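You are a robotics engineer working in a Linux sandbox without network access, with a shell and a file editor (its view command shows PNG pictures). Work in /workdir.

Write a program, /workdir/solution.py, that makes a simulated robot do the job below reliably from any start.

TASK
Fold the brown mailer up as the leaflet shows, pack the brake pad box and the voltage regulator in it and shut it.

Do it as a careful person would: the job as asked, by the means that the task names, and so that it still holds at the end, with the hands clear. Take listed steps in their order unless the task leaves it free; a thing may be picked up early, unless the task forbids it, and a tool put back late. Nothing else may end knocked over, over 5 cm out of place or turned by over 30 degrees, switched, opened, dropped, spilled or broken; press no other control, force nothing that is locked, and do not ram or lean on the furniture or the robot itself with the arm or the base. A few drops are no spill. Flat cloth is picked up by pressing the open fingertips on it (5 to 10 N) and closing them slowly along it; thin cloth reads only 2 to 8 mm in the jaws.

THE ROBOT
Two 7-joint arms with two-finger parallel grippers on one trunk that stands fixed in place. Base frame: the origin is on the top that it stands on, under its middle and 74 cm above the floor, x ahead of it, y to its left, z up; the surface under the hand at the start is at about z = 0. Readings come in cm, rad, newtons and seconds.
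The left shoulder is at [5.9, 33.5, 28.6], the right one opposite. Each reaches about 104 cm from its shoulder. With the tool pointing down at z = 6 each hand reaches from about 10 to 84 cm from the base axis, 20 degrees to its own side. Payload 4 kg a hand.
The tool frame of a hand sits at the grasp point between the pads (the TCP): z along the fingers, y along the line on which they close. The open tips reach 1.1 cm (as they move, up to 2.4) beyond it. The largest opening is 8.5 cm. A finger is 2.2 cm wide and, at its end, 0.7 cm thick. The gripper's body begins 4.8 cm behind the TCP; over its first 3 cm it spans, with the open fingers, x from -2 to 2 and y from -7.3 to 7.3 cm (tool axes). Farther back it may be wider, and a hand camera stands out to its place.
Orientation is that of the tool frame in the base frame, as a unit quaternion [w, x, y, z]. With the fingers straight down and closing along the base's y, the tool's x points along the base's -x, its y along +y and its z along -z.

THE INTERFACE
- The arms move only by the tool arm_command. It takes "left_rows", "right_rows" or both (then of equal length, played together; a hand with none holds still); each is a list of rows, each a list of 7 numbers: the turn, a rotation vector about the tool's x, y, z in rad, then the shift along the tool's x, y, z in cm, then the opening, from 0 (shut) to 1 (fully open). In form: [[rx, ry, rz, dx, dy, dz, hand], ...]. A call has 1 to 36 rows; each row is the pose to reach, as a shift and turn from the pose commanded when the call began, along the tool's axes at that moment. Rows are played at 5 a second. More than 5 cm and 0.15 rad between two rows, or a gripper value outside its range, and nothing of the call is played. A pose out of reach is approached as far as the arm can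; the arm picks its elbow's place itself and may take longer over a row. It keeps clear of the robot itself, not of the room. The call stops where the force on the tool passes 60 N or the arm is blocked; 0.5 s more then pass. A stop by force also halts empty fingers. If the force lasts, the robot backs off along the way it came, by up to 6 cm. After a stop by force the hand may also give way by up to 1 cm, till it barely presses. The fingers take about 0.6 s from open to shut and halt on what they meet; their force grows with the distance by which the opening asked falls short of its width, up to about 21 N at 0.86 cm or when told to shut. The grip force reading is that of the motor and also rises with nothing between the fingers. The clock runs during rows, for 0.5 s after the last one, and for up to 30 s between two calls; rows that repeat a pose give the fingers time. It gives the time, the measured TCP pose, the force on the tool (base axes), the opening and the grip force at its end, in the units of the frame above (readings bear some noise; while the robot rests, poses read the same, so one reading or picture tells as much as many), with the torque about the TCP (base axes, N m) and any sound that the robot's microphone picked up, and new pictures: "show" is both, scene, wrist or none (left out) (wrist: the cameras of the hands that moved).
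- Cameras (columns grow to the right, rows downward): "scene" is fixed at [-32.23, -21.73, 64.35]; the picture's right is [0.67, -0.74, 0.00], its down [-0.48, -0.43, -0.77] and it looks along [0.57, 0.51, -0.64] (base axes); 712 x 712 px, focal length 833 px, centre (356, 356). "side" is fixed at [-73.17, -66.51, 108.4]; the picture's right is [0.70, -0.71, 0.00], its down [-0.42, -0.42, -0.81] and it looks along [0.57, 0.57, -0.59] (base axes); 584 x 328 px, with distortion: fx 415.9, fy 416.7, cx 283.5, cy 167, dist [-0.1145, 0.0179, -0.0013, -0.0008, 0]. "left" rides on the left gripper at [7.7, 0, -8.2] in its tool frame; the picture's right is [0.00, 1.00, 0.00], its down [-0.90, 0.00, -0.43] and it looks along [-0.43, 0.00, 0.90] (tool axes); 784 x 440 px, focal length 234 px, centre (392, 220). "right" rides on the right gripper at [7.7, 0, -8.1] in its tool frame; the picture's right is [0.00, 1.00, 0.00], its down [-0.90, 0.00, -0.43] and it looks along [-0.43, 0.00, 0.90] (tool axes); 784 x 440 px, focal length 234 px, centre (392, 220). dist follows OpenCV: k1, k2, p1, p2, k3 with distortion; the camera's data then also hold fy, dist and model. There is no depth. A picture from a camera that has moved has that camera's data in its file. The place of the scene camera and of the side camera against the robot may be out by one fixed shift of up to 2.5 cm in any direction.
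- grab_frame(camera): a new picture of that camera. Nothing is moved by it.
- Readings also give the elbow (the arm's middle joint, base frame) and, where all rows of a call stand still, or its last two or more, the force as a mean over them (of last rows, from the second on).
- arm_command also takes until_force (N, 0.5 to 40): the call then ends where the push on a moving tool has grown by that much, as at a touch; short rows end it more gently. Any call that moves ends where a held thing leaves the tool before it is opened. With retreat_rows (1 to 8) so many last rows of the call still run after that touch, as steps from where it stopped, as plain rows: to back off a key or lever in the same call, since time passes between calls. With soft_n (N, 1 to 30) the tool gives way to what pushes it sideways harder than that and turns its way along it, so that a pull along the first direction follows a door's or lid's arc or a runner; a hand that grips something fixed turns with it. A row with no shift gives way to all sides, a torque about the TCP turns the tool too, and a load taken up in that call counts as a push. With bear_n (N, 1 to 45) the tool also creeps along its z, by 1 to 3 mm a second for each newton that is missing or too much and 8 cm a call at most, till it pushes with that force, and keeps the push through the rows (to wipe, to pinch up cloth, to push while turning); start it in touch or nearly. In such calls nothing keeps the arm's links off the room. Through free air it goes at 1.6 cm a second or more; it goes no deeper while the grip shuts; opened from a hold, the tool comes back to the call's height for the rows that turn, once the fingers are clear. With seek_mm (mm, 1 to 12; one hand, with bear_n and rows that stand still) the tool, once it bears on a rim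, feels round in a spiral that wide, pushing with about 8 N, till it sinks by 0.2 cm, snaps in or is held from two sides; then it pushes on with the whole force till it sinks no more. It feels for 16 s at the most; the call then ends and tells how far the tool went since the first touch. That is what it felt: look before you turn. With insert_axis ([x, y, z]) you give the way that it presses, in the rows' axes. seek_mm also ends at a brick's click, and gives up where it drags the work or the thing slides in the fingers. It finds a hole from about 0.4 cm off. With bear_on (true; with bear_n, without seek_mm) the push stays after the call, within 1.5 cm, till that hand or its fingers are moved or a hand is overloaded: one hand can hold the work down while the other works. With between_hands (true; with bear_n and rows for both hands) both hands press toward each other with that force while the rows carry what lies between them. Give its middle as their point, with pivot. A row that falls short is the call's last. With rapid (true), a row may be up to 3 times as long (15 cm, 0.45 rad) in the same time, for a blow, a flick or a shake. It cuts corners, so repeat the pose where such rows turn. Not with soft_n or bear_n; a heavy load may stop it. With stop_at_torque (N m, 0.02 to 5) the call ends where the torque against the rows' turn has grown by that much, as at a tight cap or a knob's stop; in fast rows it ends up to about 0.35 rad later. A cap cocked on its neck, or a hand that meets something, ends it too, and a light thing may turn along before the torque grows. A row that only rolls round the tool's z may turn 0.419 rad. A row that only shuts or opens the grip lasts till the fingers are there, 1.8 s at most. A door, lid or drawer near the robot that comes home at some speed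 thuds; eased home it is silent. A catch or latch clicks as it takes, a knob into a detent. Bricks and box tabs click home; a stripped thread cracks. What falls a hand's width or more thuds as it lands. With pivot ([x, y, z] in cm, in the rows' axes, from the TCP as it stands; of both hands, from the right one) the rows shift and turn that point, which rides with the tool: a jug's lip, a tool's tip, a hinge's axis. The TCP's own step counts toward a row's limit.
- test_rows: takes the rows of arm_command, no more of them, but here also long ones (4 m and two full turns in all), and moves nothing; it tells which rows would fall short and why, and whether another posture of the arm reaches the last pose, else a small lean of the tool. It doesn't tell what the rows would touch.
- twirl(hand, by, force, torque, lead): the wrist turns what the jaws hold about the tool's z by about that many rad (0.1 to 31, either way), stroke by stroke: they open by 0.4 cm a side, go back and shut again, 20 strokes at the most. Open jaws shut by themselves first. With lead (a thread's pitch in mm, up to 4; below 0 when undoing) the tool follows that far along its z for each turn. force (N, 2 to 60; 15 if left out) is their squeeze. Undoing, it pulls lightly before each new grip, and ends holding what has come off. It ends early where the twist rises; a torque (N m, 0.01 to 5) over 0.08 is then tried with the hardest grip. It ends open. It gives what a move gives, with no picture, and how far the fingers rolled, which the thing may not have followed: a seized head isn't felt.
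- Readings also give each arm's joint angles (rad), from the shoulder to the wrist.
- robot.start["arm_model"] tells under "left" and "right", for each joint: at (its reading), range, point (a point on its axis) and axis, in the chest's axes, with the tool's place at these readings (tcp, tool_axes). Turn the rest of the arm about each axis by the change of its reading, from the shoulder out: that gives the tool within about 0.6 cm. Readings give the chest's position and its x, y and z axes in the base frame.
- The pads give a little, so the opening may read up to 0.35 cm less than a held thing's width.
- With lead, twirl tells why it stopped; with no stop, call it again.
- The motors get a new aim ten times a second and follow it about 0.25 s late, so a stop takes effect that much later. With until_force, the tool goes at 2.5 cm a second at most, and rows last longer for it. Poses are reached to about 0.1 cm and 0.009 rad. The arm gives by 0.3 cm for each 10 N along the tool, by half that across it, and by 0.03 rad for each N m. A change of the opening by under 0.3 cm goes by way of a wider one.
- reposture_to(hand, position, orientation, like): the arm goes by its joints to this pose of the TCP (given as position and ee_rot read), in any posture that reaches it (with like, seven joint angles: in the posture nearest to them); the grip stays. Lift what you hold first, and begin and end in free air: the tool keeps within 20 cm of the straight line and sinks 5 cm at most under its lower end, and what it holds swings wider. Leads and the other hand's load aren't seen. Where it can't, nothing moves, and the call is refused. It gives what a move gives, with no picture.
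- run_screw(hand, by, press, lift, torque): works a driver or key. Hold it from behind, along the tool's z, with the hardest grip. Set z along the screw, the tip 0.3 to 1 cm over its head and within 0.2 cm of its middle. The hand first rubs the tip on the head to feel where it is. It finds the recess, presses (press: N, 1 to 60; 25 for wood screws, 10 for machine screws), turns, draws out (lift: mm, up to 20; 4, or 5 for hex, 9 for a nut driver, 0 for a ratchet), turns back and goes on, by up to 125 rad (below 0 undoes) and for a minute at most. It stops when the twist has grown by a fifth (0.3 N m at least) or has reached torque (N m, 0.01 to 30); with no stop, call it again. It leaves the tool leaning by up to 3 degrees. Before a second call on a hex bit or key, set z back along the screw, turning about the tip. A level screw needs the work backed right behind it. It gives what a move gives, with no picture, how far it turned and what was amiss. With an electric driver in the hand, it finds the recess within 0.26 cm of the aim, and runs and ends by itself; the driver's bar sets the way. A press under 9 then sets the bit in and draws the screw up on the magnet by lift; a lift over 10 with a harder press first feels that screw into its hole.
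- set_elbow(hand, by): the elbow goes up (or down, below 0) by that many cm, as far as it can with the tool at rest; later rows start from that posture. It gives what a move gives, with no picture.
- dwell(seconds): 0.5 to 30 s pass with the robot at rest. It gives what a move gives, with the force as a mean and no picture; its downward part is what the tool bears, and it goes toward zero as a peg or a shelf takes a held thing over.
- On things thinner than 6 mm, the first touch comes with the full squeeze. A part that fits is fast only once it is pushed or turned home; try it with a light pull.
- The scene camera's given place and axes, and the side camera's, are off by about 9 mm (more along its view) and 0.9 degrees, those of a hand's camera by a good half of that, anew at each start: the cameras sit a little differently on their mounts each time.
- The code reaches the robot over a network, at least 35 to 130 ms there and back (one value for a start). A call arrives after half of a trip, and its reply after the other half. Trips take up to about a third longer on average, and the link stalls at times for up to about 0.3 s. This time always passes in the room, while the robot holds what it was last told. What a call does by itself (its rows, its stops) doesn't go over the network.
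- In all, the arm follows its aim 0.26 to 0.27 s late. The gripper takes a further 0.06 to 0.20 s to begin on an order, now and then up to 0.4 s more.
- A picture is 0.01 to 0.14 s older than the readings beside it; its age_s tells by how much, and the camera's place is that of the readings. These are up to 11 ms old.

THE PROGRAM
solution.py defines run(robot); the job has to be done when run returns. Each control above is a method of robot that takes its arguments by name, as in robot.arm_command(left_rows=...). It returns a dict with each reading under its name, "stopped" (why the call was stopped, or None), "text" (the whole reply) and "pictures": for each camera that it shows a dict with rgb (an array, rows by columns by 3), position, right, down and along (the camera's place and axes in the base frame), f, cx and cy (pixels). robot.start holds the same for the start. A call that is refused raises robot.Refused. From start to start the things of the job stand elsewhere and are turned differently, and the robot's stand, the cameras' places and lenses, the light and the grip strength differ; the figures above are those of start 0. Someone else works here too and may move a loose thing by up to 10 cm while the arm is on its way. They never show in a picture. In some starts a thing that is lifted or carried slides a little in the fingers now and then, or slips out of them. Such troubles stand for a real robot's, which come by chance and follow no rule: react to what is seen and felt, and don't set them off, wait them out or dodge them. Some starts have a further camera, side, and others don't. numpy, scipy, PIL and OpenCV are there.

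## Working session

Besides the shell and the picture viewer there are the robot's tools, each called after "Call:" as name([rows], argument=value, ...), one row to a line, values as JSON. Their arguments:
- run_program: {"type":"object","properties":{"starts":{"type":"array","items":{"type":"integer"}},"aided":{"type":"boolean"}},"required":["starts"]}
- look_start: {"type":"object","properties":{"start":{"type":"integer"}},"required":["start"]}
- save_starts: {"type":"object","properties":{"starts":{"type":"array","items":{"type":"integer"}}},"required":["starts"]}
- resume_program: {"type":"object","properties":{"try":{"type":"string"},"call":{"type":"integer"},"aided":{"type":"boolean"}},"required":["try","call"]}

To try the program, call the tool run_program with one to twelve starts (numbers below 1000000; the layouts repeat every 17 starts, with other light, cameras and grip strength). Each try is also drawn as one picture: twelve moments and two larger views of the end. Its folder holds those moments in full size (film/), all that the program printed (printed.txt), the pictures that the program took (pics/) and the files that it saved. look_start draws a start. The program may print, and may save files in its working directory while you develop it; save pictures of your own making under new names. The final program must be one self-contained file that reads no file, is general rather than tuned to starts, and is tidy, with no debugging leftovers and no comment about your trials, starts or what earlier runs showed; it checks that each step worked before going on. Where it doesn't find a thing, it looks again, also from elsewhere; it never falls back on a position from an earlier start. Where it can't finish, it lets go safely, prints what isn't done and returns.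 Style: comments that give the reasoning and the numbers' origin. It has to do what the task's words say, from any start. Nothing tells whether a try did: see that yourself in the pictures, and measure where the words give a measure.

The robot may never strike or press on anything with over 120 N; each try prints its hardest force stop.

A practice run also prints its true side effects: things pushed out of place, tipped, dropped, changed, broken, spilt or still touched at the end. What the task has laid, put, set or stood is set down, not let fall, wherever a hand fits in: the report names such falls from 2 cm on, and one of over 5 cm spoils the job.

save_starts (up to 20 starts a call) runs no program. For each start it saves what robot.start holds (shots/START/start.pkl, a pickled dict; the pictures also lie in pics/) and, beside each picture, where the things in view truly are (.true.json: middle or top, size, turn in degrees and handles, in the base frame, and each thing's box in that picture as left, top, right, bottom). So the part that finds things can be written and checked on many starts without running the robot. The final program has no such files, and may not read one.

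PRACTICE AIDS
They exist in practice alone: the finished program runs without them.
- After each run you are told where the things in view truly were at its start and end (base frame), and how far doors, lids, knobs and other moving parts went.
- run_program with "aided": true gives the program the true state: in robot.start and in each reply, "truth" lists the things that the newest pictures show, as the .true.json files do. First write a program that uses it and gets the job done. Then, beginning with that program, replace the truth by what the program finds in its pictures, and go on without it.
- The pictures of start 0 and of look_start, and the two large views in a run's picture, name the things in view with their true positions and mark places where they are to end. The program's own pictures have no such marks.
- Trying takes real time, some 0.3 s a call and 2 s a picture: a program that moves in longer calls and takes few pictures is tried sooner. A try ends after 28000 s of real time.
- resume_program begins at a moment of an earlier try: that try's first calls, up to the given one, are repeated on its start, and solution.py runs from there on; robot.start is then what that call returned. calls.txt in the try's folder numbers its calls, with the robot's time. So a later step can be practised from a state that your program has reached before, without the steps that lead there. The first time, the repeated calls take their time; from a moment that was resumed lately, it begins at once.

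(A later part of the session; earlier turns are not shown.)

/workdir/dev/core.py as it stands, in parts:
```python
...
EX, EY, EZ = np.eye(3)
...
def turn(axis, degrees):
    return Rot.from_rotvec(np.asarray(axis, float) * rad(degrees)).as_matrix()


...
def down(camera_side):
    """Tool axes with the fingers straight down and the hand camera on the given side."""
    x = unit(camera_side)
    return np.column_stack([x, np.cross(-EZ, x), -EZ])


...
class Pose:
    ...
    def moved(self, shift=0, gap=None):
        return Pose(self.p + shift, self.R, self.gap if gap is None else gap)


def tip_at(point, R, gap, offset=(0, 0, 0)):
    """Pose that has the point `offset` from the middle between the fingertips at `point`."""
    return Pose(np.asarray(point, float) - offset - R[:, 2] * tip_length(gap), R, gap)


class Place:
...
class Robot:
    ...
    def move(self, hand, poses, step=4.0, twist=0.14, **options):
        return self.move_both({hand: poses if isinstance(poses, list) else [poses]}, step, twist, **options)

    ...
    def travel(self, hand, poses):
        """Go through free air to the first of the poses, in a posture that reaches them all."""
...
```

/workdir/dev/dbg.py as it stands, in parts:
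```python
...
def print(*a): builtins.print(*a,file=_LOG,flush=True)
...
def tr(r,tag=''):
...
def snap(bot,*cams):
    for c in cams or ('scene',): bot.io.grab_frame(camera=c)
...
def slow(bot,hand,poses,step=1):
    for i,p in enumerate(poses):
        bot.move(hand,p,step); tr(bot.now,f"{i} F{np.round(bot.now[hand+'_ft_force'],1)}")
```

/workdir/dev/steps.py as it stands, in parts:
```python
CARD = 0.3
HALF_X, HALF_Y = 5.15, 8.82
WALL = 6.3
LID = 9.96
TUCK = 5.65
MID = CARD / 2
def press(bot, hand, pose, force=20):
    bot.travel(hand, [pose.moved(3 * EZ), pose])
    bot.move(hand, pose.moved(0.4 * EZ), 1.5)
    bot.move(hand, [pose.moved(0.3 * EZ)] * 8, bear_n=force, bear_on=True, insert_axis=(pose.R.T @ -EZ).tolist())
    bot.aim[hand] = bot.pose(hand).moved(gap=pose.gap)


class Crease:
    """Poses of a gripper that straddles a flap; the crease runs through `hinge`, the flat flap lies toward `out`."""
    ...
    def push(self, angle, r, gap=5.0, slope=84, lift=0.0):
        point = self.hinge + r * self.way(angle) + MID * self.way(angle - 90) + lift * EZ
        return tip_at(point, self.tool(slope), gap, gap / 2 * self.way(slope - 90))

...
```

```bash
cd /workdir/dev; ./L; ./L 2 | cut -c1-260
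```

```text
013_start7
TR 89.2 ([9.0, 14.7, 0.2], -1.0, 0)
 go l 90.1 [33.7 14.2 2.4] err [0.3 0.01 0.01] 0.008 F [6.4, 0.5, 1.2] w 5.15 other [0. 0. 0.] [-1. -4. 20.] q [ 0.4 0.6 -0.2 2.1 0.1 0.5 -2.2] 
TR 0 F[6.4 0.5 1.2] 90.1 ([9.0, 14.7, 0.2], -1.0, 0)
 go l 91.0 [33.7 14.2 2.7] err [0.27 0.01 0.03] 0.009 F [7.0, 2.0, -0.3] w 5.15 other [-0. 0. 0.] [-0. -4. 20.] q [ 0.4 0.6 -0.2 2.1 0.1 0.5 -2.2] 
TR 1 F[ 7. 2. -0.3] 91.0 ([9.0, 14.7, 0.2], -1.0, 0) L=1
 go l 91.9 [33.7 14.2 3. ] err [ 0.25 -0.02 0.01] 0.009 F [6.3, 1.6, 0.3] w 5.15 other [-0. 0. 0.] [-1. -4. 18.] q [ 0.4 0.6 -0.2 2.1 0.1 0.5 -2.2] 
TR 2 F[6.3 1.6 0.3] 91.9 ([9.0, 14.7, 0.2], -1.0, 0) B=1 L=1
 go l 92.7 [33.7 14.2 3.4] err [ 0.27 -0.01 0.08] 0.009 F [6.5, 1.4, -0.1] w 5.15 other [-0. 0. 0.] [-1. -4. 19.] q [ 0.4 0.6 -0.2 2.1 0.1 0.5 -2.2] 
TR 3 F[ 6.5 1.4 -0.1] 92.7 ([9.0, 14.7, 0.2], -1.2, 0) B=1 L=2 T=1
 go l 93.6 [33.6 14.1 3.8] err [ 0.33 -0.04 0.02] 0.01 F [6.9, 2.0, 0.5] w 5.15 other [-0. 0. 0.] [-1. -3. 20.] q [ 0.4 0.6 -0.2 2.1 0.1 0.5 -2.2] 
TR 4 F[6.9 2. 0.5] 93.6 ([9.0, 14.7, 0.2], -1.2, 0) B=2 L=3 T=1
 go l 94.5 [33.6 14.1 4.3] err [ 0.38 -0.05 0.05] 0.01 F [8.6, 1.4, 1.6] w 5.15 other [-0. 0. 0.] [-1. -5. 19.] q [ 0.4 0.6 -0.2 2.1 0.1 0.5 -2.2] 
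TR 5 F[8.6 1.4 1.6] 94.5 ([9.0, 14.7, 0.2], -1.2, 0) B=2 L=4 T=2
 go l 95.4 [33.5 14.1 4.9] err [ 0.49 -0.09 0.11] 0.01 F [8.6, 0.9, 0.2] w 5.15 other [-0. 0. 0.] [-2. -3. 20.] q [ 0.4 0.6 -0.2 2.1 0.1 0.5 -2.2] 
TR 6 F[8.6 0.9 0.2] 95.4 ([9.0, 14.7, 0.2], -1.2, 0) B=2 L=5 T=3
 go l 96.2 [33.3 14.1 5.4] err [ 0.61 -0.08 0.1 ] 0.012 F [9.7, 1.4, 1.3] w 5.17 other [-0.1 0. 0. ] [-1. -4. 19.] q [ 0.4 0.6 -0.2 2.1 0.1 0.5 -2.2] 
TR 7 F[9.7 1.4 1.3] 96.2 ([9.0, 14.7, 0.2], -1.2, 0) B=2 L=6 T=4
 go l 97.4 [33.1 14.1 5.9] err [ 0.72 -0.1 0.14] 0.014 F [10.7, 1.5, 1.0] w 5.26 other [-0.1 0. 0. ] [-2. -3. 20.] q [ 0.4 0.5 -0.2 2.1 0.1 0.5 -2.2] 
TR 0 F[10.7 1.5 1. ] 97.4 ([8.9, 14.7, 0.2], -1.2, 0) B=2 L=8 T=6
 go l 98.5 [32.9 14. 6.3] err [ 0.86 -0.15 0.12] 0.015 F [0.1, -0.7, 0.7] w 4.96 other [-0.2 -0. 0.1] [ 0. -0. 1.] q [ 0.4 0.5 -0.2 2.1 0.1 0.6 -2.2] stopped in row 1 (right hand): the force on the tool passed its limit at 60 N (the reading ['stops so far: 1, the hardest at 60 N']
TR 1 F[ 0.1 -0.7 0.7] 98.5 ([7.9, 14.8, 0.2], -1.3, 0) F=1 T=1 lO=1
 go l 99.6 [31.7 14.3 6.5] err [ 0.03 0.09 -0.01] 0.003 F [-0.3, 0.1, 0.1] w 4.96 other [-0.2 -0. 0.1] [ 0. -0. -1.] q [ 0.4 0.5 -0.2 2.2 0.1 0.6 -2.2] ['stops so far: 1, the hardest at 60 N']
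TR 2 F[-0.3 0.1 0.1] 99.6 ([7.9, 14.8, 0.2], -1.3, 0) F=1 T=1 lO=1
012_start7
TR 0.0 ([9.0, 14.6, 0.2], -1.0, 0)
 go r 2.2 [ 30.1 -12. 24.1] err [0.12 0.01 0.07] 0.006 F [0.2, -0.2, 0.6] w 8.52 other [ 0. 0. -0.] [ 0. -0. 1.] q [ 0.7 0.1 0. 2. -0. 1.1 2.4] 
travel right room 0.82 [ 0.7 0.1 0. 2. -0. 1.1 2. ] [ 0.6 0.6 0.2 2.3 -0.3 0.3 1.4]
 go r 4.3 [ 30. -12. 24.] err [ 0.04 0.02 -0.05] 0.002 F [1.2, 0.1, -0.1] w 8.52 other [ 0. 0. -0.] [-1. -0. 0.] q [ 0.8 0.1 0. 2. -0. 1.1 2. ] 
 go r 6.7 [26.8 -3.2 6.5] err [-0.16 0.02 -0.06] 0.003 F [1.1, -0.1, -0.4] w 8.52 other [ 0. 0. -0.] [-0. 0. -0.] q [ 0.9 0.5 -0.1 2.1 0.1 0.5 1.7] 
 go r 10.2 [26.9 -3.2 2.7] err [-0.13 -0.02 0.13] 0.004 F [0.0, 0.6, -0.1] w 4.81 other [ 0. 0. -0.] [ 1. -1. 1.] q [ 0.9 0.6 -0.1 2.1 0.1 0.4 1.7] 
 go r 14.3 [ 35. -18. 2.6] err [-0.03 0.02 0.05] 0.003 F [0.0, 0.4, 2.7] w 4.81 other [0. 0. 0.] [ 0. -0. 0.] q [ 0.6 0.6 0.2 2.3 -0.3 0.3 1.4] 
 go r 17.4 [ 34.9 -18.2 7.6] err [-0.06 -0.21 0.03] 0.004 F [-0.1, -1.0, 0.2] w 7.03 other [ 0. -0. -0.] [-0. 0. 2.] q [ 0.6 0.4 0.2 2.2 -0.2 0.5 1.3] 
 go r 19.4 [ 30. -12.1 24. ] err [-0.01 -0.12 -0.05] 0.004 F [-1.5, 0.1, 0.7] w 7.03 other [ 0. -0. -0.] [ 1. -0. -0.] q [ 0.9 0.1 0.2 2. -0. 1.1 0.9] 
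 go l 21.1 [34. 47.8 24.1] err [-0.02 -0.15 0.06] 0.003 F [-1.2, -0.5, 0.3] w 8.51 other [ 0. -0.2 -0.1] [0. 0. 0.] q [-0.3 0.1 0.2 2. -0. 1.1 -2.6] 
travel left room 0.04 [-1.4 1. -1.9 2. -2.2 -1.7 3. ] [-1.1 0.8 -0.8 2.3 -1.9 -0.6 2.4]
 go l 38.1 [34.1 48. 24. ] err [ 0.07 0.02 -0.01] 0.005 F [0.1, 0.4, -0.3] w 8.51 other [ 0. -0.2 -0.1] [-0. 0. 1.] q [-1.4 1. -1.9 2. -2.2 -1.6 3. ] 
 go l 40.4 [26.8 44.4 6.5] err [ 0.16 0.05 -0.05] 0.006 F [0.4, -0.2, -0.2] w 8.51 other [ 0. -0.2 -0.1] [ 1. -0. -1.] q [-1.4 1.2 -1.7 2.5 -1.9 -1.4 2.5] 
 go l 44.3 [26.5 44.2 2.4] err [-0.07 -0.09 -0.11] 0.005 F [0.1, 0.5, -0.4] w 4.4 other [ 0. -0.2 -0.1] [-0. 0. -0.] q [-1.3 1.3 -1.6 2.5 -1.7 -1.4 2.5] 
 go l 47.3 [32. 45.9 2.5] err [-0.03 -0.1 -0.1 ] 0.005 F [-0.7, 0.2, -0.9] w 4.4 other [ 0. -0.2 -0.1] [ 0. -0. -0.] q [-1.3 1.3 -1.4 2.3 -1.7 -1.3 2.1] 
 go l 50.2 [31.9 46. 7.6] err [-0.07 0.01 0.02] 0.006 F [-0.6, 0.8, -0.4] w 7.09 other [ 0. -0.2 -0.1] [0. 0. 0.] q [-1.3 1.2 -1.6 2.3 -1.9 -1.3 2.2] 
 go l 52.1 [33.9 48.1 24. ] err [-0.08 0.09 0.01] 0.004 F [-0.1, -0.4, -0.2] w 7.09 other [ 0. -0.2 -0.1] [-0. -0. 0.] q [-1.4 1. -1.9 2. -2.3 -1.6 2.5] 
 go r 53.5 [ 30. -12.2 23.9] err [ 0.02 -0.16 -0.07] 0.0 F [-0.6, 0.1, 0.5] w 8.52 other [-0. 0.1 0. ] [ 0. -1. -1.] q [ 0.9 0.1 0.2 2. -0. 1.1 0.9] 
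travel right room 0.64 [ 0.7 0.1 0. 2. -0. 1.1 2.4] [ 1.4 0.8 -0. 1.7 0. 0.6 1.6]
 go r 58.8 [ 30. -12. 24.] err [ 0. -0.02 0.01] 0.006 F [0.5, 0.4, -0.5] w 8.52 other [-0. 0.1 0. ] [-1. 1. -0.] q [ 0.7 0.1 -0. 2. -0. 1.1 2.4] 
 go r 62.3 [10.9 14.6 4.3] err [-0.13 0.02 -0.13] 0.004 F [-0.4, 0.1, -0.9] w 8.52 other [-0. 0.1 0. ] [ 0. 0. -1.] q [ 1.4 0.7 -0.1 1.7 0.1 0.7 1.5] 
 go r 63.4 [11. 14.6 1.8] err [-0.02 -0.01 -0.05] 0.004 F [0.8, 0.6, -0.1] w 8.52 other [-0. 0.1 0. ] [-0. 0. -0.] q [ 1.4 0.8 -0.1 1.7 0.1 0.6 1.5] 
 go r 65.7 [11. 14.6 1.3] err [-0.03 0.02 -0.4 ] 0.004 F [-1.8, -5.5, 20.3] w 8.57 other [-0. 0.1 0. ] [-0. -0. 0.] q [ 1.4 0.8 -0.1 1.7 0.2 0.6 1.5] 
 go l 66.9 [34. 48.1 24. ] err [-0.05 0.08 0.04] 0.006 F [1.1, 0.4, 0.4] w 4.94 other [0. 0. 0.] [-2. -6. 21.] q [-1.4 0.9 -1.9 2. -2.3 -1.6 2.5] 
travel left room 0.46 [-0.4 0.2 0.1 1.9 0. 1.2 -1.1] [ 0.6 0.5 -0.1 2.4 -0.1 0.3 -2.2]
 go l 79.8 [34. 48. 24.] err [-0.01 -0.02 -0.03] 0.005 F [-0.2, -0.9, 0.8] w 4.94 other [ 0. 0.1 -0. ] [-2. -4. 19.] q [-0.4 0.2 0.1 1.9 0. 1.2 -1.1] 
 go l 83.4 [34.5 14.1 4.9] err [-0.18 -0.03 -0.03] 0.003 F [-0.5, 0.5, -0.1] w 4.94 other [0. 0.1 0. ] [-0. -4. 20.] q [ 0.4 0.6 -0.2 2.1 0.1 0.6 -2.2] 
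 go l 84.5 [34.6 14. 2.9] err [-0.1 -0.12 -0.02] 0.005 F [-0.3, -0.6, 0.6] w 4.94 other [0. 0.1 0. ] [-0. -4. 20.] q [ 0.4 0.6 -0.2 2.1 0.1 0.5 -2.2] 
 go l 86.6 [34.8 14.1 2.4] err [ 0.07 -0.04 0.46] 0.005 F [-0.7, -0.6, 0.2] w 4.94 other [0. 0.1 0. ] [-1. -3. 20.] q [ 0.4 0.7 -0.2 2.1 0.1 0.5 -2.2] stopped in row 7 (left hand): the force on the tool changed by as much as was asked; the c 
 go l 89.2 [33.8 14.2 2.4] err [ 1.21 0.03 -0.01] 0.005 F [1.6, 0.4, 0.1] w 5.01 other [0. 0.1 0. ] [-1. -4. 20.] q [ 0.4 0.6 -0.2 2.1 0.1 0.5 -2.2] stopped in row 10 (left hand): the force on the tool changed by as much as was asked; the 
edge 0.0 z 0.08
 go l 93.1 [28.6 14.2 6.5] err [-0.08 -0.04 -0.08] 0.005 F [0.4, -0.5, 0.7] w 5.01 other [-0.1 0.2 -0.1] [-4. -2. 20.] q [ 0.5 0.5 -0.2 2.2 0.1 0.5 -2.3] 
TR raised 93.1 ([7.2, 14.8, 0.2], -1.6, 0) F=1 T=1 lO=1
 go l 96.0 [24.1 14.3 3. ] err [-0.11 -0. -0.06] 0.003 F [-0.4, -0.1, 0.4] w 5.01 other [-0.1 0.3 -0.1] [-3. -2. 21.] q [ 0.6 0.6 -0.2 2.4 0. 0.3 -2.3] 
TR 174 96.0 ([7.3, 14.8, 0.2], -1.6, 0) F=1 T=1 lO=1
 go l 98.1 [29.6 14.3 6.2] err [-0.08 0.08 -0.06] 0.003 F [0.5, -0.5, 0.1] w 5.01 other [-0.1 0.3 -0.1] [-4. -2. 20.] q [ 0.5 0.5 -0.2 2.2 0.1 0.5 -2.2] 
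TR rest 98.1 ([7.3, 14.8, 0.2], -1.6, 0) F=1 T=1 lO=1
 go l 101.6 [29.8 14.3 5.7] err [-0.1 0.1 -0.04] 0.005 F [-0.5, 0.4, 0.1] w 0.03 other [-0.1 0.3 -0.1] [-2. -2. 21.] q [ 0.7 0.5 0. 2.4 0.2 0.2 -2.4] 
TR 101.6 ([7.3, 14.8, 0.2], -1.6, 0) T=1 lO=1
 go r 105.4 [ 30. -12. 22.7] err [-0.03 0.05 -1.26] 0.002 F [-0.3, 0.4, -0.3] w 8.52 other [-0.1 0.1 -0. ] [0. 0. 0.] q [ 0.7 0.1 -0. 2. 0. 1. 2.4] 
 go l 107.9 [37.8 16.2 5.6] err [-0.07 0.01 -0.12] 0.004 F [0.2, -0.3, 0.8] w 0.03 other [ 0. 0.1 -0. ] [ 0. -0. 0.] q [ 0.5 0.5 -0. 2.2 0.2 0.4 -2.4] 
TR 107.9 ([7.3, 14.8, 0.2], -2.1, 0) T=1
 go l 110.8 [37.5 16.1 10.8] err [0.04 0. 0.12] 0.003 F [-0.2, -0.7, -0.7] w 4.0 other [ 0. 0.1 -0. ] [-0. 0. -1.] q [ 0.5 0.4 -0. 2.2 0.1 0.5 -2.4] 
 go l 114.8 [34.1 48.1 24. ] err [ 0.06 0.14 -0.05] 0.004 F [0.0, -0.3, -0.2] w 4.0 other [ 0. 0.1 -0. ] [-0. -0. -0.] q [-0.1 0. 0.4 2.1 -0.1 1. -1.1] 
 go l 117.3 [34. 48.2 23.9] err [-0.02 0.18 -0.07] 0.004 F [-0.5, 0.6, -0.9] w 8.51 other [ 0. 0.1 -0. ] [-1. -0. 0.] q [-0.1 0. 0.4 2.1 -0.1 1. -1.1] 
travel left room 0.39 [-0.3 0.2 0.2 1.9 0. 1.2 0.5] [ 0.6 0.6 -0.1 2.4 -0. 0.2 -0.7]
 go l 122.8 [34. 48. 24.] err [ 0.03 0.03 -0.04] 0.003 F [-0.2, 0.6, 0.5] w 8.51 other [ 0. 0.1 -0. ] [-0. 0. 0.] q [-0.3 0.2 0.2 1.9 0. 1.2 0.5] 
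 go l 126.3 [22.4 14.2 4.4] err [-0.07 -0.04 -0. ] 0.005 F [-0.1, 0.1, -0.6] w 8.51 other [ 0. 0.1 -0. ] [0. 0. 1.] q [ 0.5 0.5 -0.3 2.4 0.1 0.4 -0.8] 
 go l 127.3 [22.4 14.2 1.9] err [-0.04 -0.04 0.05] 0.001 F [-0.2, -0.2, 0.2] w 8.51 other [ 0. 0.1 -0. ] [ 1. -0. 1.] q [ 0.6 0.6 -0.2 2.4 0.1 0.3 -0.9] 
 go l 129.6 [22.4 14.2 1.4] err [-0.04 -0.06 -0.29] 0.01 F [-1.4, -0.7, 21.0] w 8.53 other [ 0. 0.1 -0. ] [-0. -1. 0.] q [ 0.6 0.6 -0.2 2.4 0.1 0.2 -0.9] 
 go r 131.9 [ 30. -12. 24.] err [ 0.03 0. -0.03] 0.004 F [-0.5, 1.0, 0.5] w 5.04 other [0. 0. 0.] [-2. 1. 19.] q [ 0.7 0.1 -0. 2. 0. 1.1 2.4] 
travel right room 0.75 [0.9 0.1 0.1 2. 0.1 1. 0.7] [ 1.6 0.8 -0. 1.6 0.2 0.8 -0.2]
 go r 137.7 [ 30. -12. 24.] err [-0.02 -0.02 -0.03] 0.004 F [-0.8, 0.7, -0.7] w 5.04 other [0. 0. 0.] [-2. 0. 20.] q [0.8 0.1 0. 2. 0.1 1. 0.7] 
 go r 141.8 [-2.7 17.6 4.9] err [-0.04 -0.05 -0.06] 0.003 F [0.0, -0.2, -0.6] w 5.04 other [0. 0. 0.] [-2. -1. 21.] q [ 1.7 0.8 -0.2 1.6 0.3 0.8 -0.5] 
 go r 142.9 [-2.8 17.6 3. ] err [-0.12 -0.06 0.02] 0.004 F [0.7, -0.1, 0.2] w 5.04 other [0. 0. 0.] [-2. 1. 21.] q [ 1.7 0.8 -0.2 1.6 0.3 0.8 -0.5] 
 go r 145.2 [-2.7 17.7 2.4] err [ 0. -0. 0.45] 0.003 F [0.3, -0.3, -0.3] w 5.04 other [0. 0. 0.] [-2. 1. 20.] q [ 1.7 0.9 -0.2 1.6 0.3 0.8 -0.5] stopped in row 8 (right hand): the force on the tool changed by as much as was asked; the 
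 go r 148.1 [-1.7 17.6 2.5] err [-1.12 0.03 0.07] 0.004 F [-1.5, 0.0, -0.7] w 5.08 other [0. 0. 0.] [-2. 1. 21.] q [ 1.7 0.8 -0.2 1.6 0.3 0.8 -0.5] stopped in row 11 (right hand): the force on the tool changed by as much as was asked; the 
edge -0.09 z 0.05
 go r 152.2 [ 3.9 17.4 7.2] err [ 0.01 0.01 -0.04] 0.003 F [-1.0, -0.2, -0.4] w 5.05 other [ 0.3 -0.1 0. ] [ 5. 1. 19.] q [ 1.6 0.7 -0.2 1.6 0.3 0.8 -0.4] 
TR raised 152.2 ([7.6, 14.8, 0.4], -2.0, 1) F=2 B=1 L=1 T=1
 go r 155.0 [ 8.7 17.2 5. ] err [ 0.01 -0.05 0.13] 0.003 F [0.5, -0.3, 1.4] w 5.05 other [ 0.3 -0.1 0. ] [ 4. 1. 19.] q [ 1.5 0.8 -0.2 1.6 0.3 0.8 -0.3] 
TR 152 155.0 ([7.6, 14.8, 0.4], -2.0, 1) F=2 B=1 L=1 T=1
 go r 157.1 [ 2.7 17.5 7. ] err [-0.01 0.07 0. ] 0.004 F [0.5, 0.2, 0.0] w 5.05 other [ 0.3 -0.1 0. ] [ 4. 1. 20.] q [ 1.6 0.8 -0.2 1.6 0.3 0.9 -0.4] 
TR rest 157.1 ([7.6, 14.8, 0.4], -2.0, 1) F=2 B=1 L=1 T=1
 go r 158.4 [ 2.7 17.5 16.2] err [-27.27 29.5 -7.8 ] 0.003 F [0.4, 0.8, -1.0] w 5.05 other [ 0.3 -0.1 0. ] [ 4. 1. 19.] q [ 1.6 0.6 -0.2 1.5 0.3 1.1 -0.3] ['right hand out of reach, approached as far as the arm can: row 3 (row 3: the arm would meet the other a
 go l 163.0 [34.4 48.1 23.2] err [ 0.41 0.1 -0.79] 0.01 F [0.7, 0.1, -1.0] w 8.46 other [-0. -0. -0.1] [-0. -0. 0.] q [-0.3 0.2 0.2 1.9 0. 1.2 0.5] 
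TR 163.0 ([7.5, 14.8, 0.4], -2.0, 1) F=2 B=1 L=1
 go r 166.5 [ 29.9 -12.2 23.9] err [-0.07 -0.15 -0.09] 0.004 F [0.4, -1.5, 0.8] w 7.04 other [-0. 0. 0.] [-0. -0. 0.] q [ 0.8 0.1 -0. 2. 0.1 1. 0.7] 
travel right room -3.23 [ 0.7 0. 0.1 2.1 -0.2 0.9 -2. ] [ 1.4 0.6 -0.2 2.5 -0.4 -0.3 -2.7]
 go r 175.2 [ 30. -12. 24.] err [-0.05 -0.01 0. ] 0.005 F [0.3, 0.2, -0.1] w 7.04 other [-0. 0. 0.] [-0. 1. 0.] q [ 0.7 0. 0.1 2.1 -0.2 0.9 -2. ] 
 go r 181.1 [ 6.9 -4.4 6.7] err [0.11 0.14 1.81] 0.004 F [0.8, 0.0, 0.6] w 7.04 other [-0. 0. 0.] [-1. 1. 1.] q [-0.8 -0.7 -1.8 2.5 -1.4 0.8 -1.5] ["right hand out of reach, approached as far as the arm can: row 12 (row 12: the arm would meet the robot's body;
 go r 181.9 [ 6.9 -4.4 6.6] err [0.11 0.1 4.28] 0.002 F [-0.1, -0.1, -0.3] w 7.04 other [-0. 0. -0.] [-0. -0. -0.] q [-0.8 -0.7 -1.8 2.5 -1.4 0.8 -1.5] ["right hand out of reach, approached as far as the arm can: row 1 (row 1: the arm would meet the robot's bo
 go r 182.8 [ 6.9 -4.4 6.6] err [0.11 0.11 4.39] 0.003 F [-0.3, 0.4, -0.7] w 7.04 other [-0. 0. 0.] [ 0. -1. 0.] q [-0.8 -0.7 -1.8 2.5 -1.4 0.8 -1.5] ["right hand out of reach, approached as far as the arm can: row 1 (row 1: the arm would meet the robot's body
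 go l 183.6 [34.4 48.1 23.2] err [ 0.4 0.11 -0.79] 0.01 F [-0.3, 0.4, -0.1] w 8.46 other [ 0.5 0.2 -0.2] [-0. -0. 1.] q [-0.3 0.2 0.2 1.9 0. 1.2 0.5] stopped in row 1 (right hand): the arm was blocked (arm near the robot's body); the comman ['stops so far: 1']
travel left room -5.01 [-0.6 0.1 -0.1 2. -0. 1. -1. ] [-0.1 -0.8 -1.3 2.5 -0.3 0.6 -2.4]
 go l 189.6 [34. 48.1 24. ] err [-0.03 0.07 0.01] 0.001 F [0.4, 0.0, 0.9] w 8.46 other [ 0.4 0.2 -0.4] [ 0. -0. 3.] q [-0.5 0.1 0.1 2. -0.1 1. -1. ] ['stops so far: 1']
 go l 193.1 [27.9 14.2 10.8] err [-0.08 0.09 0.1 ] 0.002 F [0.5, 0.4, 0.0] w 4.5 other [ 0.4 0.2 -0.4] [ 0. -1. 3.] q [ 0.3 0.3 -0.6 2.3 0.5 0.5 -2.8] ['stops so far: 1']
 go l 196.9 [28.4 14.1 5.8] err [0.02 0.07 0.03] 0.001 F [-0.4, 0.2, 0.2] w 0.0 other [ 0.4 0.2 -0.4] [ 0. -1. 3.] q [ 0.6 0.5 -0.2 2.4 0.5 0.3 -2.8] ['stops so far: 1']
 go l 198.4 [29. 14.1 8.6] err [ 0.05 0.06 -0.12] 0.005 F [0.6, -0.1, -0.3] w 0.0 other [ 0.4 0.2 -0.4] [-0. -1. 3.] q [ 0.3 0.5 -0.5 2.2 0.3 0.6 -2.5] ['stops so far: 1']
TR (20, -15, 85) 198.4 ([7.5, 14.8, 0.4], -2.1, 1) B=1 L=1 T=1
 go l 199.7 [28.7 14. 11.2] err [-0.03 -0.09 -0.12] 0.005 F [0.2, 0.1, -0.2] w 0.0 other [ 0.4 0.2 -0.4] [1. 0. 3.] q [ 0.1 0.5 -0.6 2.1 0.2 0.9 -2.3] ['stops so far: 1']
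TR (40, -30, 75) 199.7 ([7.5, 14.8, 0.4], -2.1, 1) B=1 L=1 T=1
 go l 201.0 [27.4 14. 13.4] err [ 0.03 -0.06 -0.01] 0.003 F [0.4, 0.2, -0.1] w 0.0 other [ 0.4 0.2 -0.4] [-0. -1. 3.] q [ 0.1 0.5 -0.6 2. 0.1 1. -2.3] ['stops so far: 1']
TR (60, -45, 70) 201.0 ([7.5, 14.8, 0.4], -2.1, 1) B=1 L=1 T=1
 go l 202.5 [24.6 14.3 15.8] err [-0.08 0.1 -0.01] 0.002 F [0.2, 0.0, -0.2] w 0.0 other [ 0.4 0.2 -0.4] [-0. 0. 2.] q [ 0.1 0.4 -0.6 2.1 0. 1. -2.3] ['stops so far: 1']
TR (80, -55, 70) 202.5 ([7.5, 14.8, 0.4], -2.1, 1) B=1 L=1 T=1
 go l 204.3 [20.2 14.4 18.2] err [ 0.07 0.07 -0.07] 0.005 F [-0.3, 0.3, 0.1] w 0.0 other [ 0.4 0.2 -0.4] [0. 0. 3.] q [ 0.1 0.2 -0.7 2.2 -0. 0.9 -2.3] ['stops so far: 1']
TR (100, -60, 80) 204.3 ([7.5, 14.8, 0.4], -2.1, 1) B=1 L=1
 go l 206.2 [15.2 14.5 19.4] err [ 0.03 -0.01 0.03] 0.004 F [0.4, -0.3, 0.3] w 0.0 other [ 0.4 0.2 -0.4] [ 1. -1. 2.] q [ 0.2 -0.1 -0.8 2.3 -0.1 0.9 -2.5] ['stops so far: 1']
TR (120, -65, 90) 206.2 ([7.5, 14.8, 0.4], -2.1, 1) F=2 B=1 L=1
 go l 208.1 [ 9.9 14.6 19.2] err [ 0. -0.07 0.06] 0.003 F [-0.2, -0.1, 0.6] w 0.0 other [ 0.4 0.2 -0.4] [ 1. -0. 3.] q [ 0.2 -0.3 -1.1 2.4 -0.2 0.9 -2.7] ['stops so far: 1']
TR (140, -68, 100) 208.1 ([7.5, 14.8, 0.4], -2.0, 1) F=2 B=1
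 go l 209.4 [ 7.4 14.8 18.5] err [-0.06 -0.04 -0.02] 0.004 F [0.0, -0.4, -0.2] w 0.0 other [ 0.4 0.2 -0.4] [-0. -0. 2.] q [ 0.2 -0.5 -1.2 2.4 -0.3 0.9 -2.7] ['stops so far: 1']
TR (150, -70, 105) 209.4 ([7.5, 14.8, 0.4], -2.0, 1) F=2 B=1
 go l 210.8 [ 5.2 14.9 17.6] err [ 0. 0.02 -0.08] 0.001 F [0.1, 0.4, 0.1] w 0.0 other [ 0.4 0.2 -0.4] [-0. -1. 2.] q [ 0.2 -0.7 -1.2 2.4 -0.4 1. -2.7] ['stops so far: 1']
TR (158, -70, 110) 210.8 ([7.5, 14.8, 0.4], -2.1, 1) F=2 B=1
 go l 212.3 [ 7.9 14.8 19.2] err [-0.04 -0.03 -0.02] 0.004 F [0.1, 0.5, 0.5] w 0.0 other [ 0.4 0.2 -0.4] [-0. 0. 2.] q [ 0.2 -0.7 -1.2 2.4 -0.3 0.9 -2.6] ['stops so far: 1']
TR (140, -62, 110) 212.3 ([7.5, 14.8, 0.4], -2.0, 1) F=2 B=1
 go l 213.6 [10.9 14.8 19.9] err [ 0.03 0.08 -0.01] 0.002 F [0.7, -0.1, 0.2] w 0.0 other [ 0.4 0.2 -0.4] [-0. 0. 4.] q [ 0.1 -0.7 -1.1 2.4 -0.3 0.9 -2.6] ['stops so far: 1']
TR (120, -52, 115) 213.6 ([7.5, 14.8, 0.4], -2.1, 1) F=2 B=1
 go l 215.1 [14.1 14.5 19.7] err [ 0.04 -0.09 0.02] 0.004 F [-0.6, 0.1, 0.9] w 0.0 other [ 0.4 0.2 -0.4] [ 1. -1. 3.] q [ 0. -0.7 -1.2 2.4 -0.2 0.8 -2.6] ['stops so far: 1']
TR (100, -42, 120) 215.1 ([7.5, 14.8, 0.4], -2.1, 1) F=2 B=1 L=1
 go l 216.6 [16.9 14.4 18.4] err [ 0.1 -0.04 0.07] 0.005 F [-0.9, 1.1, 0.3] w 0.0 other [ 0.4 0.2 -0.4] [0. 0. 2.] q [-0.1 -0.7 -1.3 2.5 -0.2 0.6 -2.6] ['stops so far: 1']
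TR (85, -38, 125) 216.6 ([7.5, 14.8, 0.4], -2.1, 1) B=1 L=1
 go l 219.8 [14. 14.6 22.4] err [ 0.07 0.02 -0.02] 0.002 F [-0.2, 0.3, -0.1] w 6.98 other [ 0.4 0.2 -0.4] [ 1. -1. 2.] q [ 0.1 -0.8 -1.1 2.4 -0.2 0.9 -2.6] ['stops so far: 1']
 go l 221.1 [17.4 20.2 24.1] err [-16.56 -27.75 0.11] 0.006 F [-0.3, 0.3, 0.1] w 6.98 other [ 0.4 0.2 -0.4] [ 0. -1. 2.] q [ 0.3 -0.8 -0.8 2.5 -0. 0.9 -2.5] ["left hand out of reach, approached as far as the arm can: row 3 (row 3: the arm would meet the robot'
 go r 224.4 [ 29.9 -11.9 23.7] err [-0.1 0.13 -0.27] 0.022 F [0.6, 0.7, 0.1] w 7.03 other [ 0. -0. 0.] [0. 1. 0.] q [-1.3 -0.2 -1.6 2.1 -0.5 1. -1.7] ['stops so far: 1']
TR 224.4 ([7.5, 14.8, 0.4], -1.9, 1) B=1 L=1 T=1
```

```bash
cd /workdir/runs/013_start7; ls . pics film; tail -8 calls.txt | cut -c1-700
```

```text
.:
calls.txt
film
film.png
log.txt
pics
printed.txt
solution.py

film:
00_0s.png
01_7s.png
02_14s.png
03_38s.png
04_44s.png
05_50s.png
06_59s.png
07_66s.png
08_80s.png
09_92s.png
10_96s.png
11_100s.png

pics:
046_scene.json
046_scene.png
047_left.json
047_left.png
31 94.5 s arm_command
32 95.4 s arm_command
33 96.2 s arm_command
34 96.4 s grab_frame
35 96.6 s grab_frame
36 97.4 s arm_command
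37 98.5 s arm_command
38 99.6 s arm_command
```

```bash
cd /workdir/runs/013_start7; python3 -c "
from PIL import Image
a=Image.open('pics/046_scene.png');b=Image.open('pics/047_left.png')
c=Image.new('RGB',(712+784,712));c.paste(a,(0,0));c.paste(b,(712,0));c.save('/tmp/v.png')"
```

```text
(no output)
```

View /tmp/v.png

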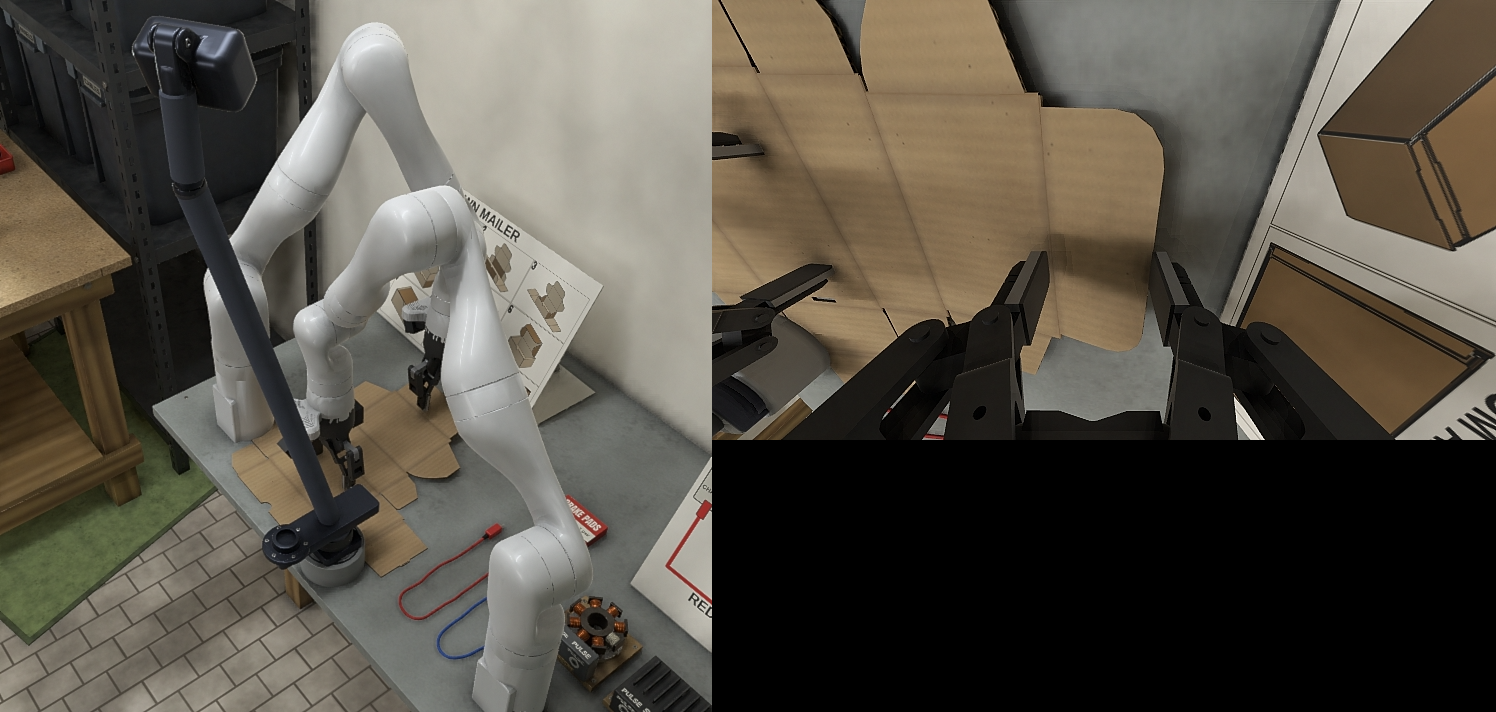

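```bash
cd /workdir/dev; python3 - <<'E'
s=open('dbg.py').read()
s=s.replace('''        bot.move(hand,p,step); tr(''','''        bot.move(hand,[p,p,p,p],step); tr(''')
s=s.replace('''f"{i} F{np.round(bot.now[hand+'_ft_force'],1)}")''','''f"{i} F{np.round(bot.now[hand+'_ft_force'],1)} M{bot.now[hand+'_torque']} {bot.now['stopped'] or ''}")''')
open('dbg.py','w').write(s)
E
cat > m2.py <<'E'
def run(robot):
    bot=Robot(robot)
    box=Place(9.0,14.6,-1.0); c=Crease([HALF_X + WALL + LID, 3, MID], EX, EY); tr(bot.now)
    press(bot,'right',box(tip_at([16.3,-9.6,CARD],turn(EX,20)@down(EX),0)),20)
    hand='left'; length=TUCK
    start = c.push(0, length + 0.9, lift=0.08)
    bot.travel(hand, box([start.moved(2.5 * EZ), start, c.push(90, length)]))
    bot.move(hand,box([start.moved(.5*EZ),start]),.5)
    r=TUCK-.35
    slow(bot,'left',box([c.push(a, r, lift=.08) for a in (0, 3, 6, 10, 15, 20, 26, 32,38,44,50)]+[c.push(60,r-.2),c.push(70,r-.6),c.push(84,4.2)]+[c.push(a,4.2) for a in (100,120,140,160,170,150,130,110,90,70)]))
    snap(bot,'scene','left')
E
./B m2.py
```

```text
(no output)
```

Call:
resume_program(try="012_start7", call=14, aided=true)

```text
start 7: the program ran to its end; ended at 122 s after 35 calls; force stops 0; side effects: returns right dust is still touched; picture: runs/014_start7/film.png
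truly, at the start (base frame, cm): brown mailer middle [9.0, 14.6, 0.2], turned -91.0 degrees; brake pad box middle [27.0, -3.2, 0.9], turned -22.0 degrees; brown mailer inside top [9.4, 14.6, 0.3], turned -91.0 degrees; voltage regulator middle [26.6, 44.3, 0.9], turned 151.0 degrees; mailer leaflet middle [50.0, 21.8, 13.3], turned -89.0 degrees; brown mailer tuck flap middle [33.2, 14.2, 0.2], turned to -0.0 degrees (shut 90.0, open 0.0); brown mailer right lid wing middle [25.3, 4.3, 0.2], turned to 0.0 degrees (shut 90.0, open 0.0); brown mailer lid middle [25.5, 14.3, 0.2], turned to -0.0 degrees (shut 90.0, open 0.0); brown mailer left lid wing middle [25.6, 24.3, 0.2], turned to 0.0 degrees (shut 90.0, open 0.0); brown mailer back wall middle [17.3, 14.5, 0.2], turned to -0.0 degrees (shut 90.0, open 0.0); brown mailer right back ear middle [17.0, 3.7, 0.2], turned to 0.0 degrees (shut 90.0, open 0.0); red plug middle [23.2, -11.4, 0.7], turned -90.0 degrees; brown mailer left back ear middle [17.4, 25.2, 0.2], turned to 0.0 degrees (shut 90.0, open 0.0); red plug middle [23.2, -16.6, 0.7], turned -90.0 degrees; blue plug middle [23.2, -19.9, 0.7], turned -90.0 degrees
truly, at the end (base frame, cm): brown mailer middle [9.0, 14.7, 0.2], turned -91.0 degrees; brake pad box middle [35.0, -18.1, 0.9], turned -90.0 degrees; brown mailer inside top [9.4, 14.7, 0.3], turned -91.0 degrees; voltage regulator middle [32.0, 46.0, 0.9], turned 180.0 degrees; brown mailer right lid wing middle [25.3, 4.4, 0.1], turned to -0.0 degrees (shut 90.0, open 0.0); brown mailer tuck flap middle [33.2, 14.3, 0.2], turned to 0.1 degrees (shut 90.0, open 0.0); brown mailer lid middle [25.4, 14.4, 0.2], turned to 0.0 degrees (shut 90.0, open 0.0); brown mailer right back ear middle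 [17.0, 3.8, 0.2], turned to 0.1 degrees (shut 90.0, open 0.0); brown mailer left lid wing middle [25.6, 24.4, 0.2], turned to -0.0 degrees (shut 90.0, open 0.0); brown mailer back wall middle [17.3, 14.5, 0.2], turned to -0.0 degrees (shut 90.0, open 0.0); red plug middle [23.2, -11.4, 0.7], turned -90.0 degrees; brown mailer left back ear middle [17.3, 25.3, 0.2], turned to -0.0 degrees (shut 90.0, open 0.0); brown mailer right outer wall middle [8.8, 2.7, 0.2], turned to 0.0 degrees (shut 90.0, open 0.0); brown mailer right wall top middle [8.7, -0.8, 0.2], turned to -0.0 degrees (shut 90.0, open 0.0); brown mailer right inner wall middle [8.7, -4.2, 0.2], turned to -0.0 degrees (shut 90.0, open 0.0); red plug middle [23.2, -16.6, 0.7], turned -90.0 degrees
truly, parts that move: brown mailer tuck flap turns from 90 (shut) to 0 (open) degrees: -0 at the start, -0 to 0.1 on the way, 0.1 at the end; brown mailer right lid wing turns from 90 (shut) to 0 (open) degrees: 0 at the start, 0 to 0 on the way, -0 at the end; brown mailer lid turns from 90 (shut) to 0 (open) degrees: -0 at the start, -0 to -0 on the way, 0 at the end; brown mailer left lid wing turns from 90 (shut) to 0 (open) degrees: 0 at the start, 0 to 0 on the way, -0 at the end; brown mailer back wall turns from 90 (shut) to 0 (open) degrees: -0 at the start, -0 to -0 on the way, -0 at the end; brown mailer right back ear turns from 90 (shut) to 0 (open) degrees: 0 at the start, 0 to 0.1 on the way, 0.1 at the end; brown mailer left back ear turns from 90 (shut) to 0 (open) degrees: 0 at the start, 0 to 0 on the way, -0 at the end; brown mailer right inner wall turns from 90 (shut) to 0 (open) degrees: -0 at the start, -0 to -0 on the way, -0 at the end
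```

```bash
cd /workdir/dev; ./L | head -12 | cut -c1-300;  ./L | grep ^TR | cut -c1-260
```

```text
014_start7
TR 52.1 ([9.0, 14.6, 0.2], -1.0, 0)
 go r 54.4 [ 30.1 -11.9 24. ] err [0.06 0.11 0.04] 0.003 F [0.1, -0.2, -0.1] w 0.0 other [ 0. -0. 0.] [0. 0. 2.] q [ 0.9 0.1 0.2 2. -0. 1.1 0.9] 
travel right room 0.82 [ 0.5 -0. 0.1 2.2 -0.4 0.9 -0.2] [ 0.7 0.7 -0.4 2.3 -0.5 -0.1 -0.4]
 go r 58.3 [ 30. -12. 24.] err [ 0.01 -0.01 0. ] 0.002 F [-0.2, 0.6, -0.7] w 0.0 other [ 0. -0. 0.] [ 0. 1. -0.] q [ 0.7 -0. 0.3 2.2 -0.4 0.9 -0.2] 
 go r 60.9 [25. 3.9 5.9] err [-0.1 0. 0.31] 0.004 F [-0.5, 0.0, 0.5] w 0.0 other [ 0. -0. 0.] [-0. 0. -0.] q [ 0.7 0.6 -0.3 2.2 -0.6 0.1 -0.4] 
 go r 62.0 [25.2 3.9 2.7] err [ 0.13 0. -0.24] 0.004 F [-0.2, 0.0, 0.7] w 0.0 other [ 0. -0. 0.] [0. 1. 0.] q [ 0.7 0.7 -0.4 2.3 -0.6 -0.1 -0.3] 
 go r 64.3 [25.2 3.9 2.5] err [ 0.13 0.04 -0.32] 0.008 F [0.4, -4.5, 19.0] w 0.0 other [ 0. -0. 0.] [ 0. -0. 0.] q [ 0.7 0.7 -0.4 2.3 -0.6 -0.1 -0.3] 
 go l 65.9 [34. 48. 23.9] err [ 0.02 -0.05 -0.08] 0.004 F [0.1, 1.1, 0.5] w 4.97 other [0. 0. 0.] [-0. -4. 19.] q [-1.4 0.9 -1.9 2. -2.3 -1.6 2.5] 
travel left room 0.72 [-0.4 0.2 0.1 1.9 0. 1.2 -1.1] [ 0.5 0.4 -0.1 2.3 -0. 0.5 -2.1]
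 go l 78.8 [34. 47.9 24. ] err [-0.01 -0.06 -0.03] 0.005 F [0.9, -0.8, 0.6] w 4.97 other [0. 0. 0.] [-0. -4. 20.] q [-0.4 0.2 0.1 1.9 0. 1.2 -1.1] 
 go l 82.0 [34.7 17.1 5. ] err [-0. -0.02 0.01] 0.003 F [-0.4, 0.0, -0.1] w 4.97 other [0. 0. 0.] [ 0. -3. 19.] q [ 0.3 0.6 -0.2 2.1 0.1 0.5 -2.1] 
TR 52.1 ([9.0, 14.6, 0.2], -1.0, 0)
TR 0 F[2.6 0.8 3.3] M[-0.02, -0.12, 0.01] 85.4 ([9.0, 14.6, 0.2], -0.7, 0)
TR 1 F[-0.4 -0.8 0. ] M[0.01, -0.01, 0.0] 86.9 ([9.0, 14.6, 0.2], -0.7, 0)
TR 2 F[0.3 0. 0.2] M[0.03, 0.03, -0.01] 88.4 ([9.0, 14.6, 0.2], -0.7, 0)
TR 3 F[ 0.6 -0.4 0.3] M[-0.01, 0.0, 0.01] 89.8 ([9.0, 14.6, 0.2], -0.7, 0)
TR 4 F[ 0.1 -0.8 0.9] M[-0.01, -0.01, -0.01] 91.3 ([9.0, 14.6, 0.2], -0.7, 0)
TR 5 F[-1. 0.7 -0.5] M[-0.01, 0.02, -0.01] 92.8 ([9.0, 14.6, 0.2], -0.7, 0)
TR 6 F[0. 0.6 0.2] M[0.02, 0.0, 0.0] 94.2 ([9.0, 14.6, 0.2], -0.7, 0)
TR 7 F[-1.2 -0.1 -0.3] M[0.01, 0.02, 0.01] 95.8 ([9.0, 14.6, 0.2], -0.7, 0)
TR 8 F[-0.2 0. -0.4] M[0.0, -0.01, 0.02] 97.2 ([9.0, 14.7, 0.2], -0.9, 0)
TR 9 F[ 0.2 -0.9 0. ] M[0.01, -0.01, 0.01] 98.7 ([9.0, 14.7, 0.2], -0.9, 0)
TR 10 F[-0.4 -0.7 -0.1] M[0.0, 0.02, 0.02] 100.2 ([9.0, 14.7, 0.2], -0.9, 0)
TR 11 F[-0.2 0. 0.8] M[0.03, 0.0, 0.01] 101.7 ([9.0, 14.7, 0.2], -0.9, 0)
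TR 12 F[ 1. -0.2 0.5] M[0.01, 0.0, 0.0] 103.1 ([9.0, 14.7, 0.2], -0.9, 0)
TR 13 F[ 0.1 -0.2 0.8] M[0.03, 0.03, -0.01] 104.8 ([9.0, 14.7, 0.2], -0.9, 0)
TR 14 F[-0.4 0.2 0.3] M[0.01, 0.02, -0.02] 106.5 ([9.0, 14.7, 0.2], -0.9, 0)
TR 15 F[-0.2 -0.2 0.2] M[0.0, 0.01, 0.01] 108.2 ([9.0, 14.7, 0.2], -1.0, 0)
TR 16 F[-0.3 0.1 0.4] M[0.03, -0.01, -0.02] 109.8 ([9.0, 14.7, 0.2], -1.0, 0)
TR 17 F[-0.2 -0.5 0.2] M[0.0, 0.03, -0.01] 111.5 ([9.0, 14.7, 0.2], -1.0, 0)
TR 18 F[ 0.1 0.3 -0.2] M[0.03, 0.0, -0.02] 113.0 ([9.0, 14.7, 0.2], -1.0, 0)
TR 19 F[ 0. -0.4 0. ] M[0.0, -0.01, 0.0] 114.6 ([9.0, 14.7, 0.2], -1.0, 0)
TR 20 F[ 0.6 -0.4 0. ] M[0.01, 0.0, -0.01] 116.3 ([9.0, 14.7, 0.2], -1.0, 0)
TR 21 F[-0.2 0.5 -0.9] M[0.0, 0.01, -0.02] 118.0 ([9.0, 14.7, 0.2], -0.9, 0)
TR 22 F[-0.2 0.3 0. ] M[0.0, 0.01, 0.0] 119.7 ([9.0, 14.7, 0.2], -0.9, 0)
TR 23 F[ 0.2 -0.1 -0.4] M[-0.01, 0.01, -0.03] 121.4 ([9.0, 14.7, 0.2], -0.9, 0)
```

```bash
cd /workdir/dev; cat > m2.py <<'E'
def run(robot):
    bot=Robot(robot); bot.aim['left'].gap=5
    box=Place(9.0,14.6,-1.0); c=Crease([HALF_X + WALL + LID, 3, MID], EX, EY); tr(bot.now)
    hand='left'; length=TUCK
    start = c.push(0, length + 0.9, lift=0.08)
    bot.move(hand, box(start.moved(0.5 * EZ)), 1)
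    bot.move(hand, box(start.moved(-0.5 * EZ)), 0.1, until_force=3)
    z = (bot.aim[hand].p - box(start).p)[2] + 0.08 
    print('z',z)
    r=TUCK-.35
    slow(bot,'left',box([c.push(0, r+.7, lift=z)]+[c.push(a, r, lift=z) for a in (0, 3, 6, 10, 15, 20, 26, 32,38,44,50)]+[c.push(60,r-.2),c.push(70,r-.6),c.push(84,4.2)]+[c.push(a,4.2) for a in (100,120,140,160,170,150,130,110,90,70)]),.4)
    snap(bot,'scene','left')
E
./B m2.py; tail -32 ../runs/014_start7/calls.txt | head -8
```

```text
18 62.0 s arm_command
19 64.3 s arm_command
20 65.9 s arm_command
21 78.8 s reposture_to
22 82.0 s arm_command
23 83.7 s arm_command
24 85.4 s arm_command
25 86.9 s arm_command
```

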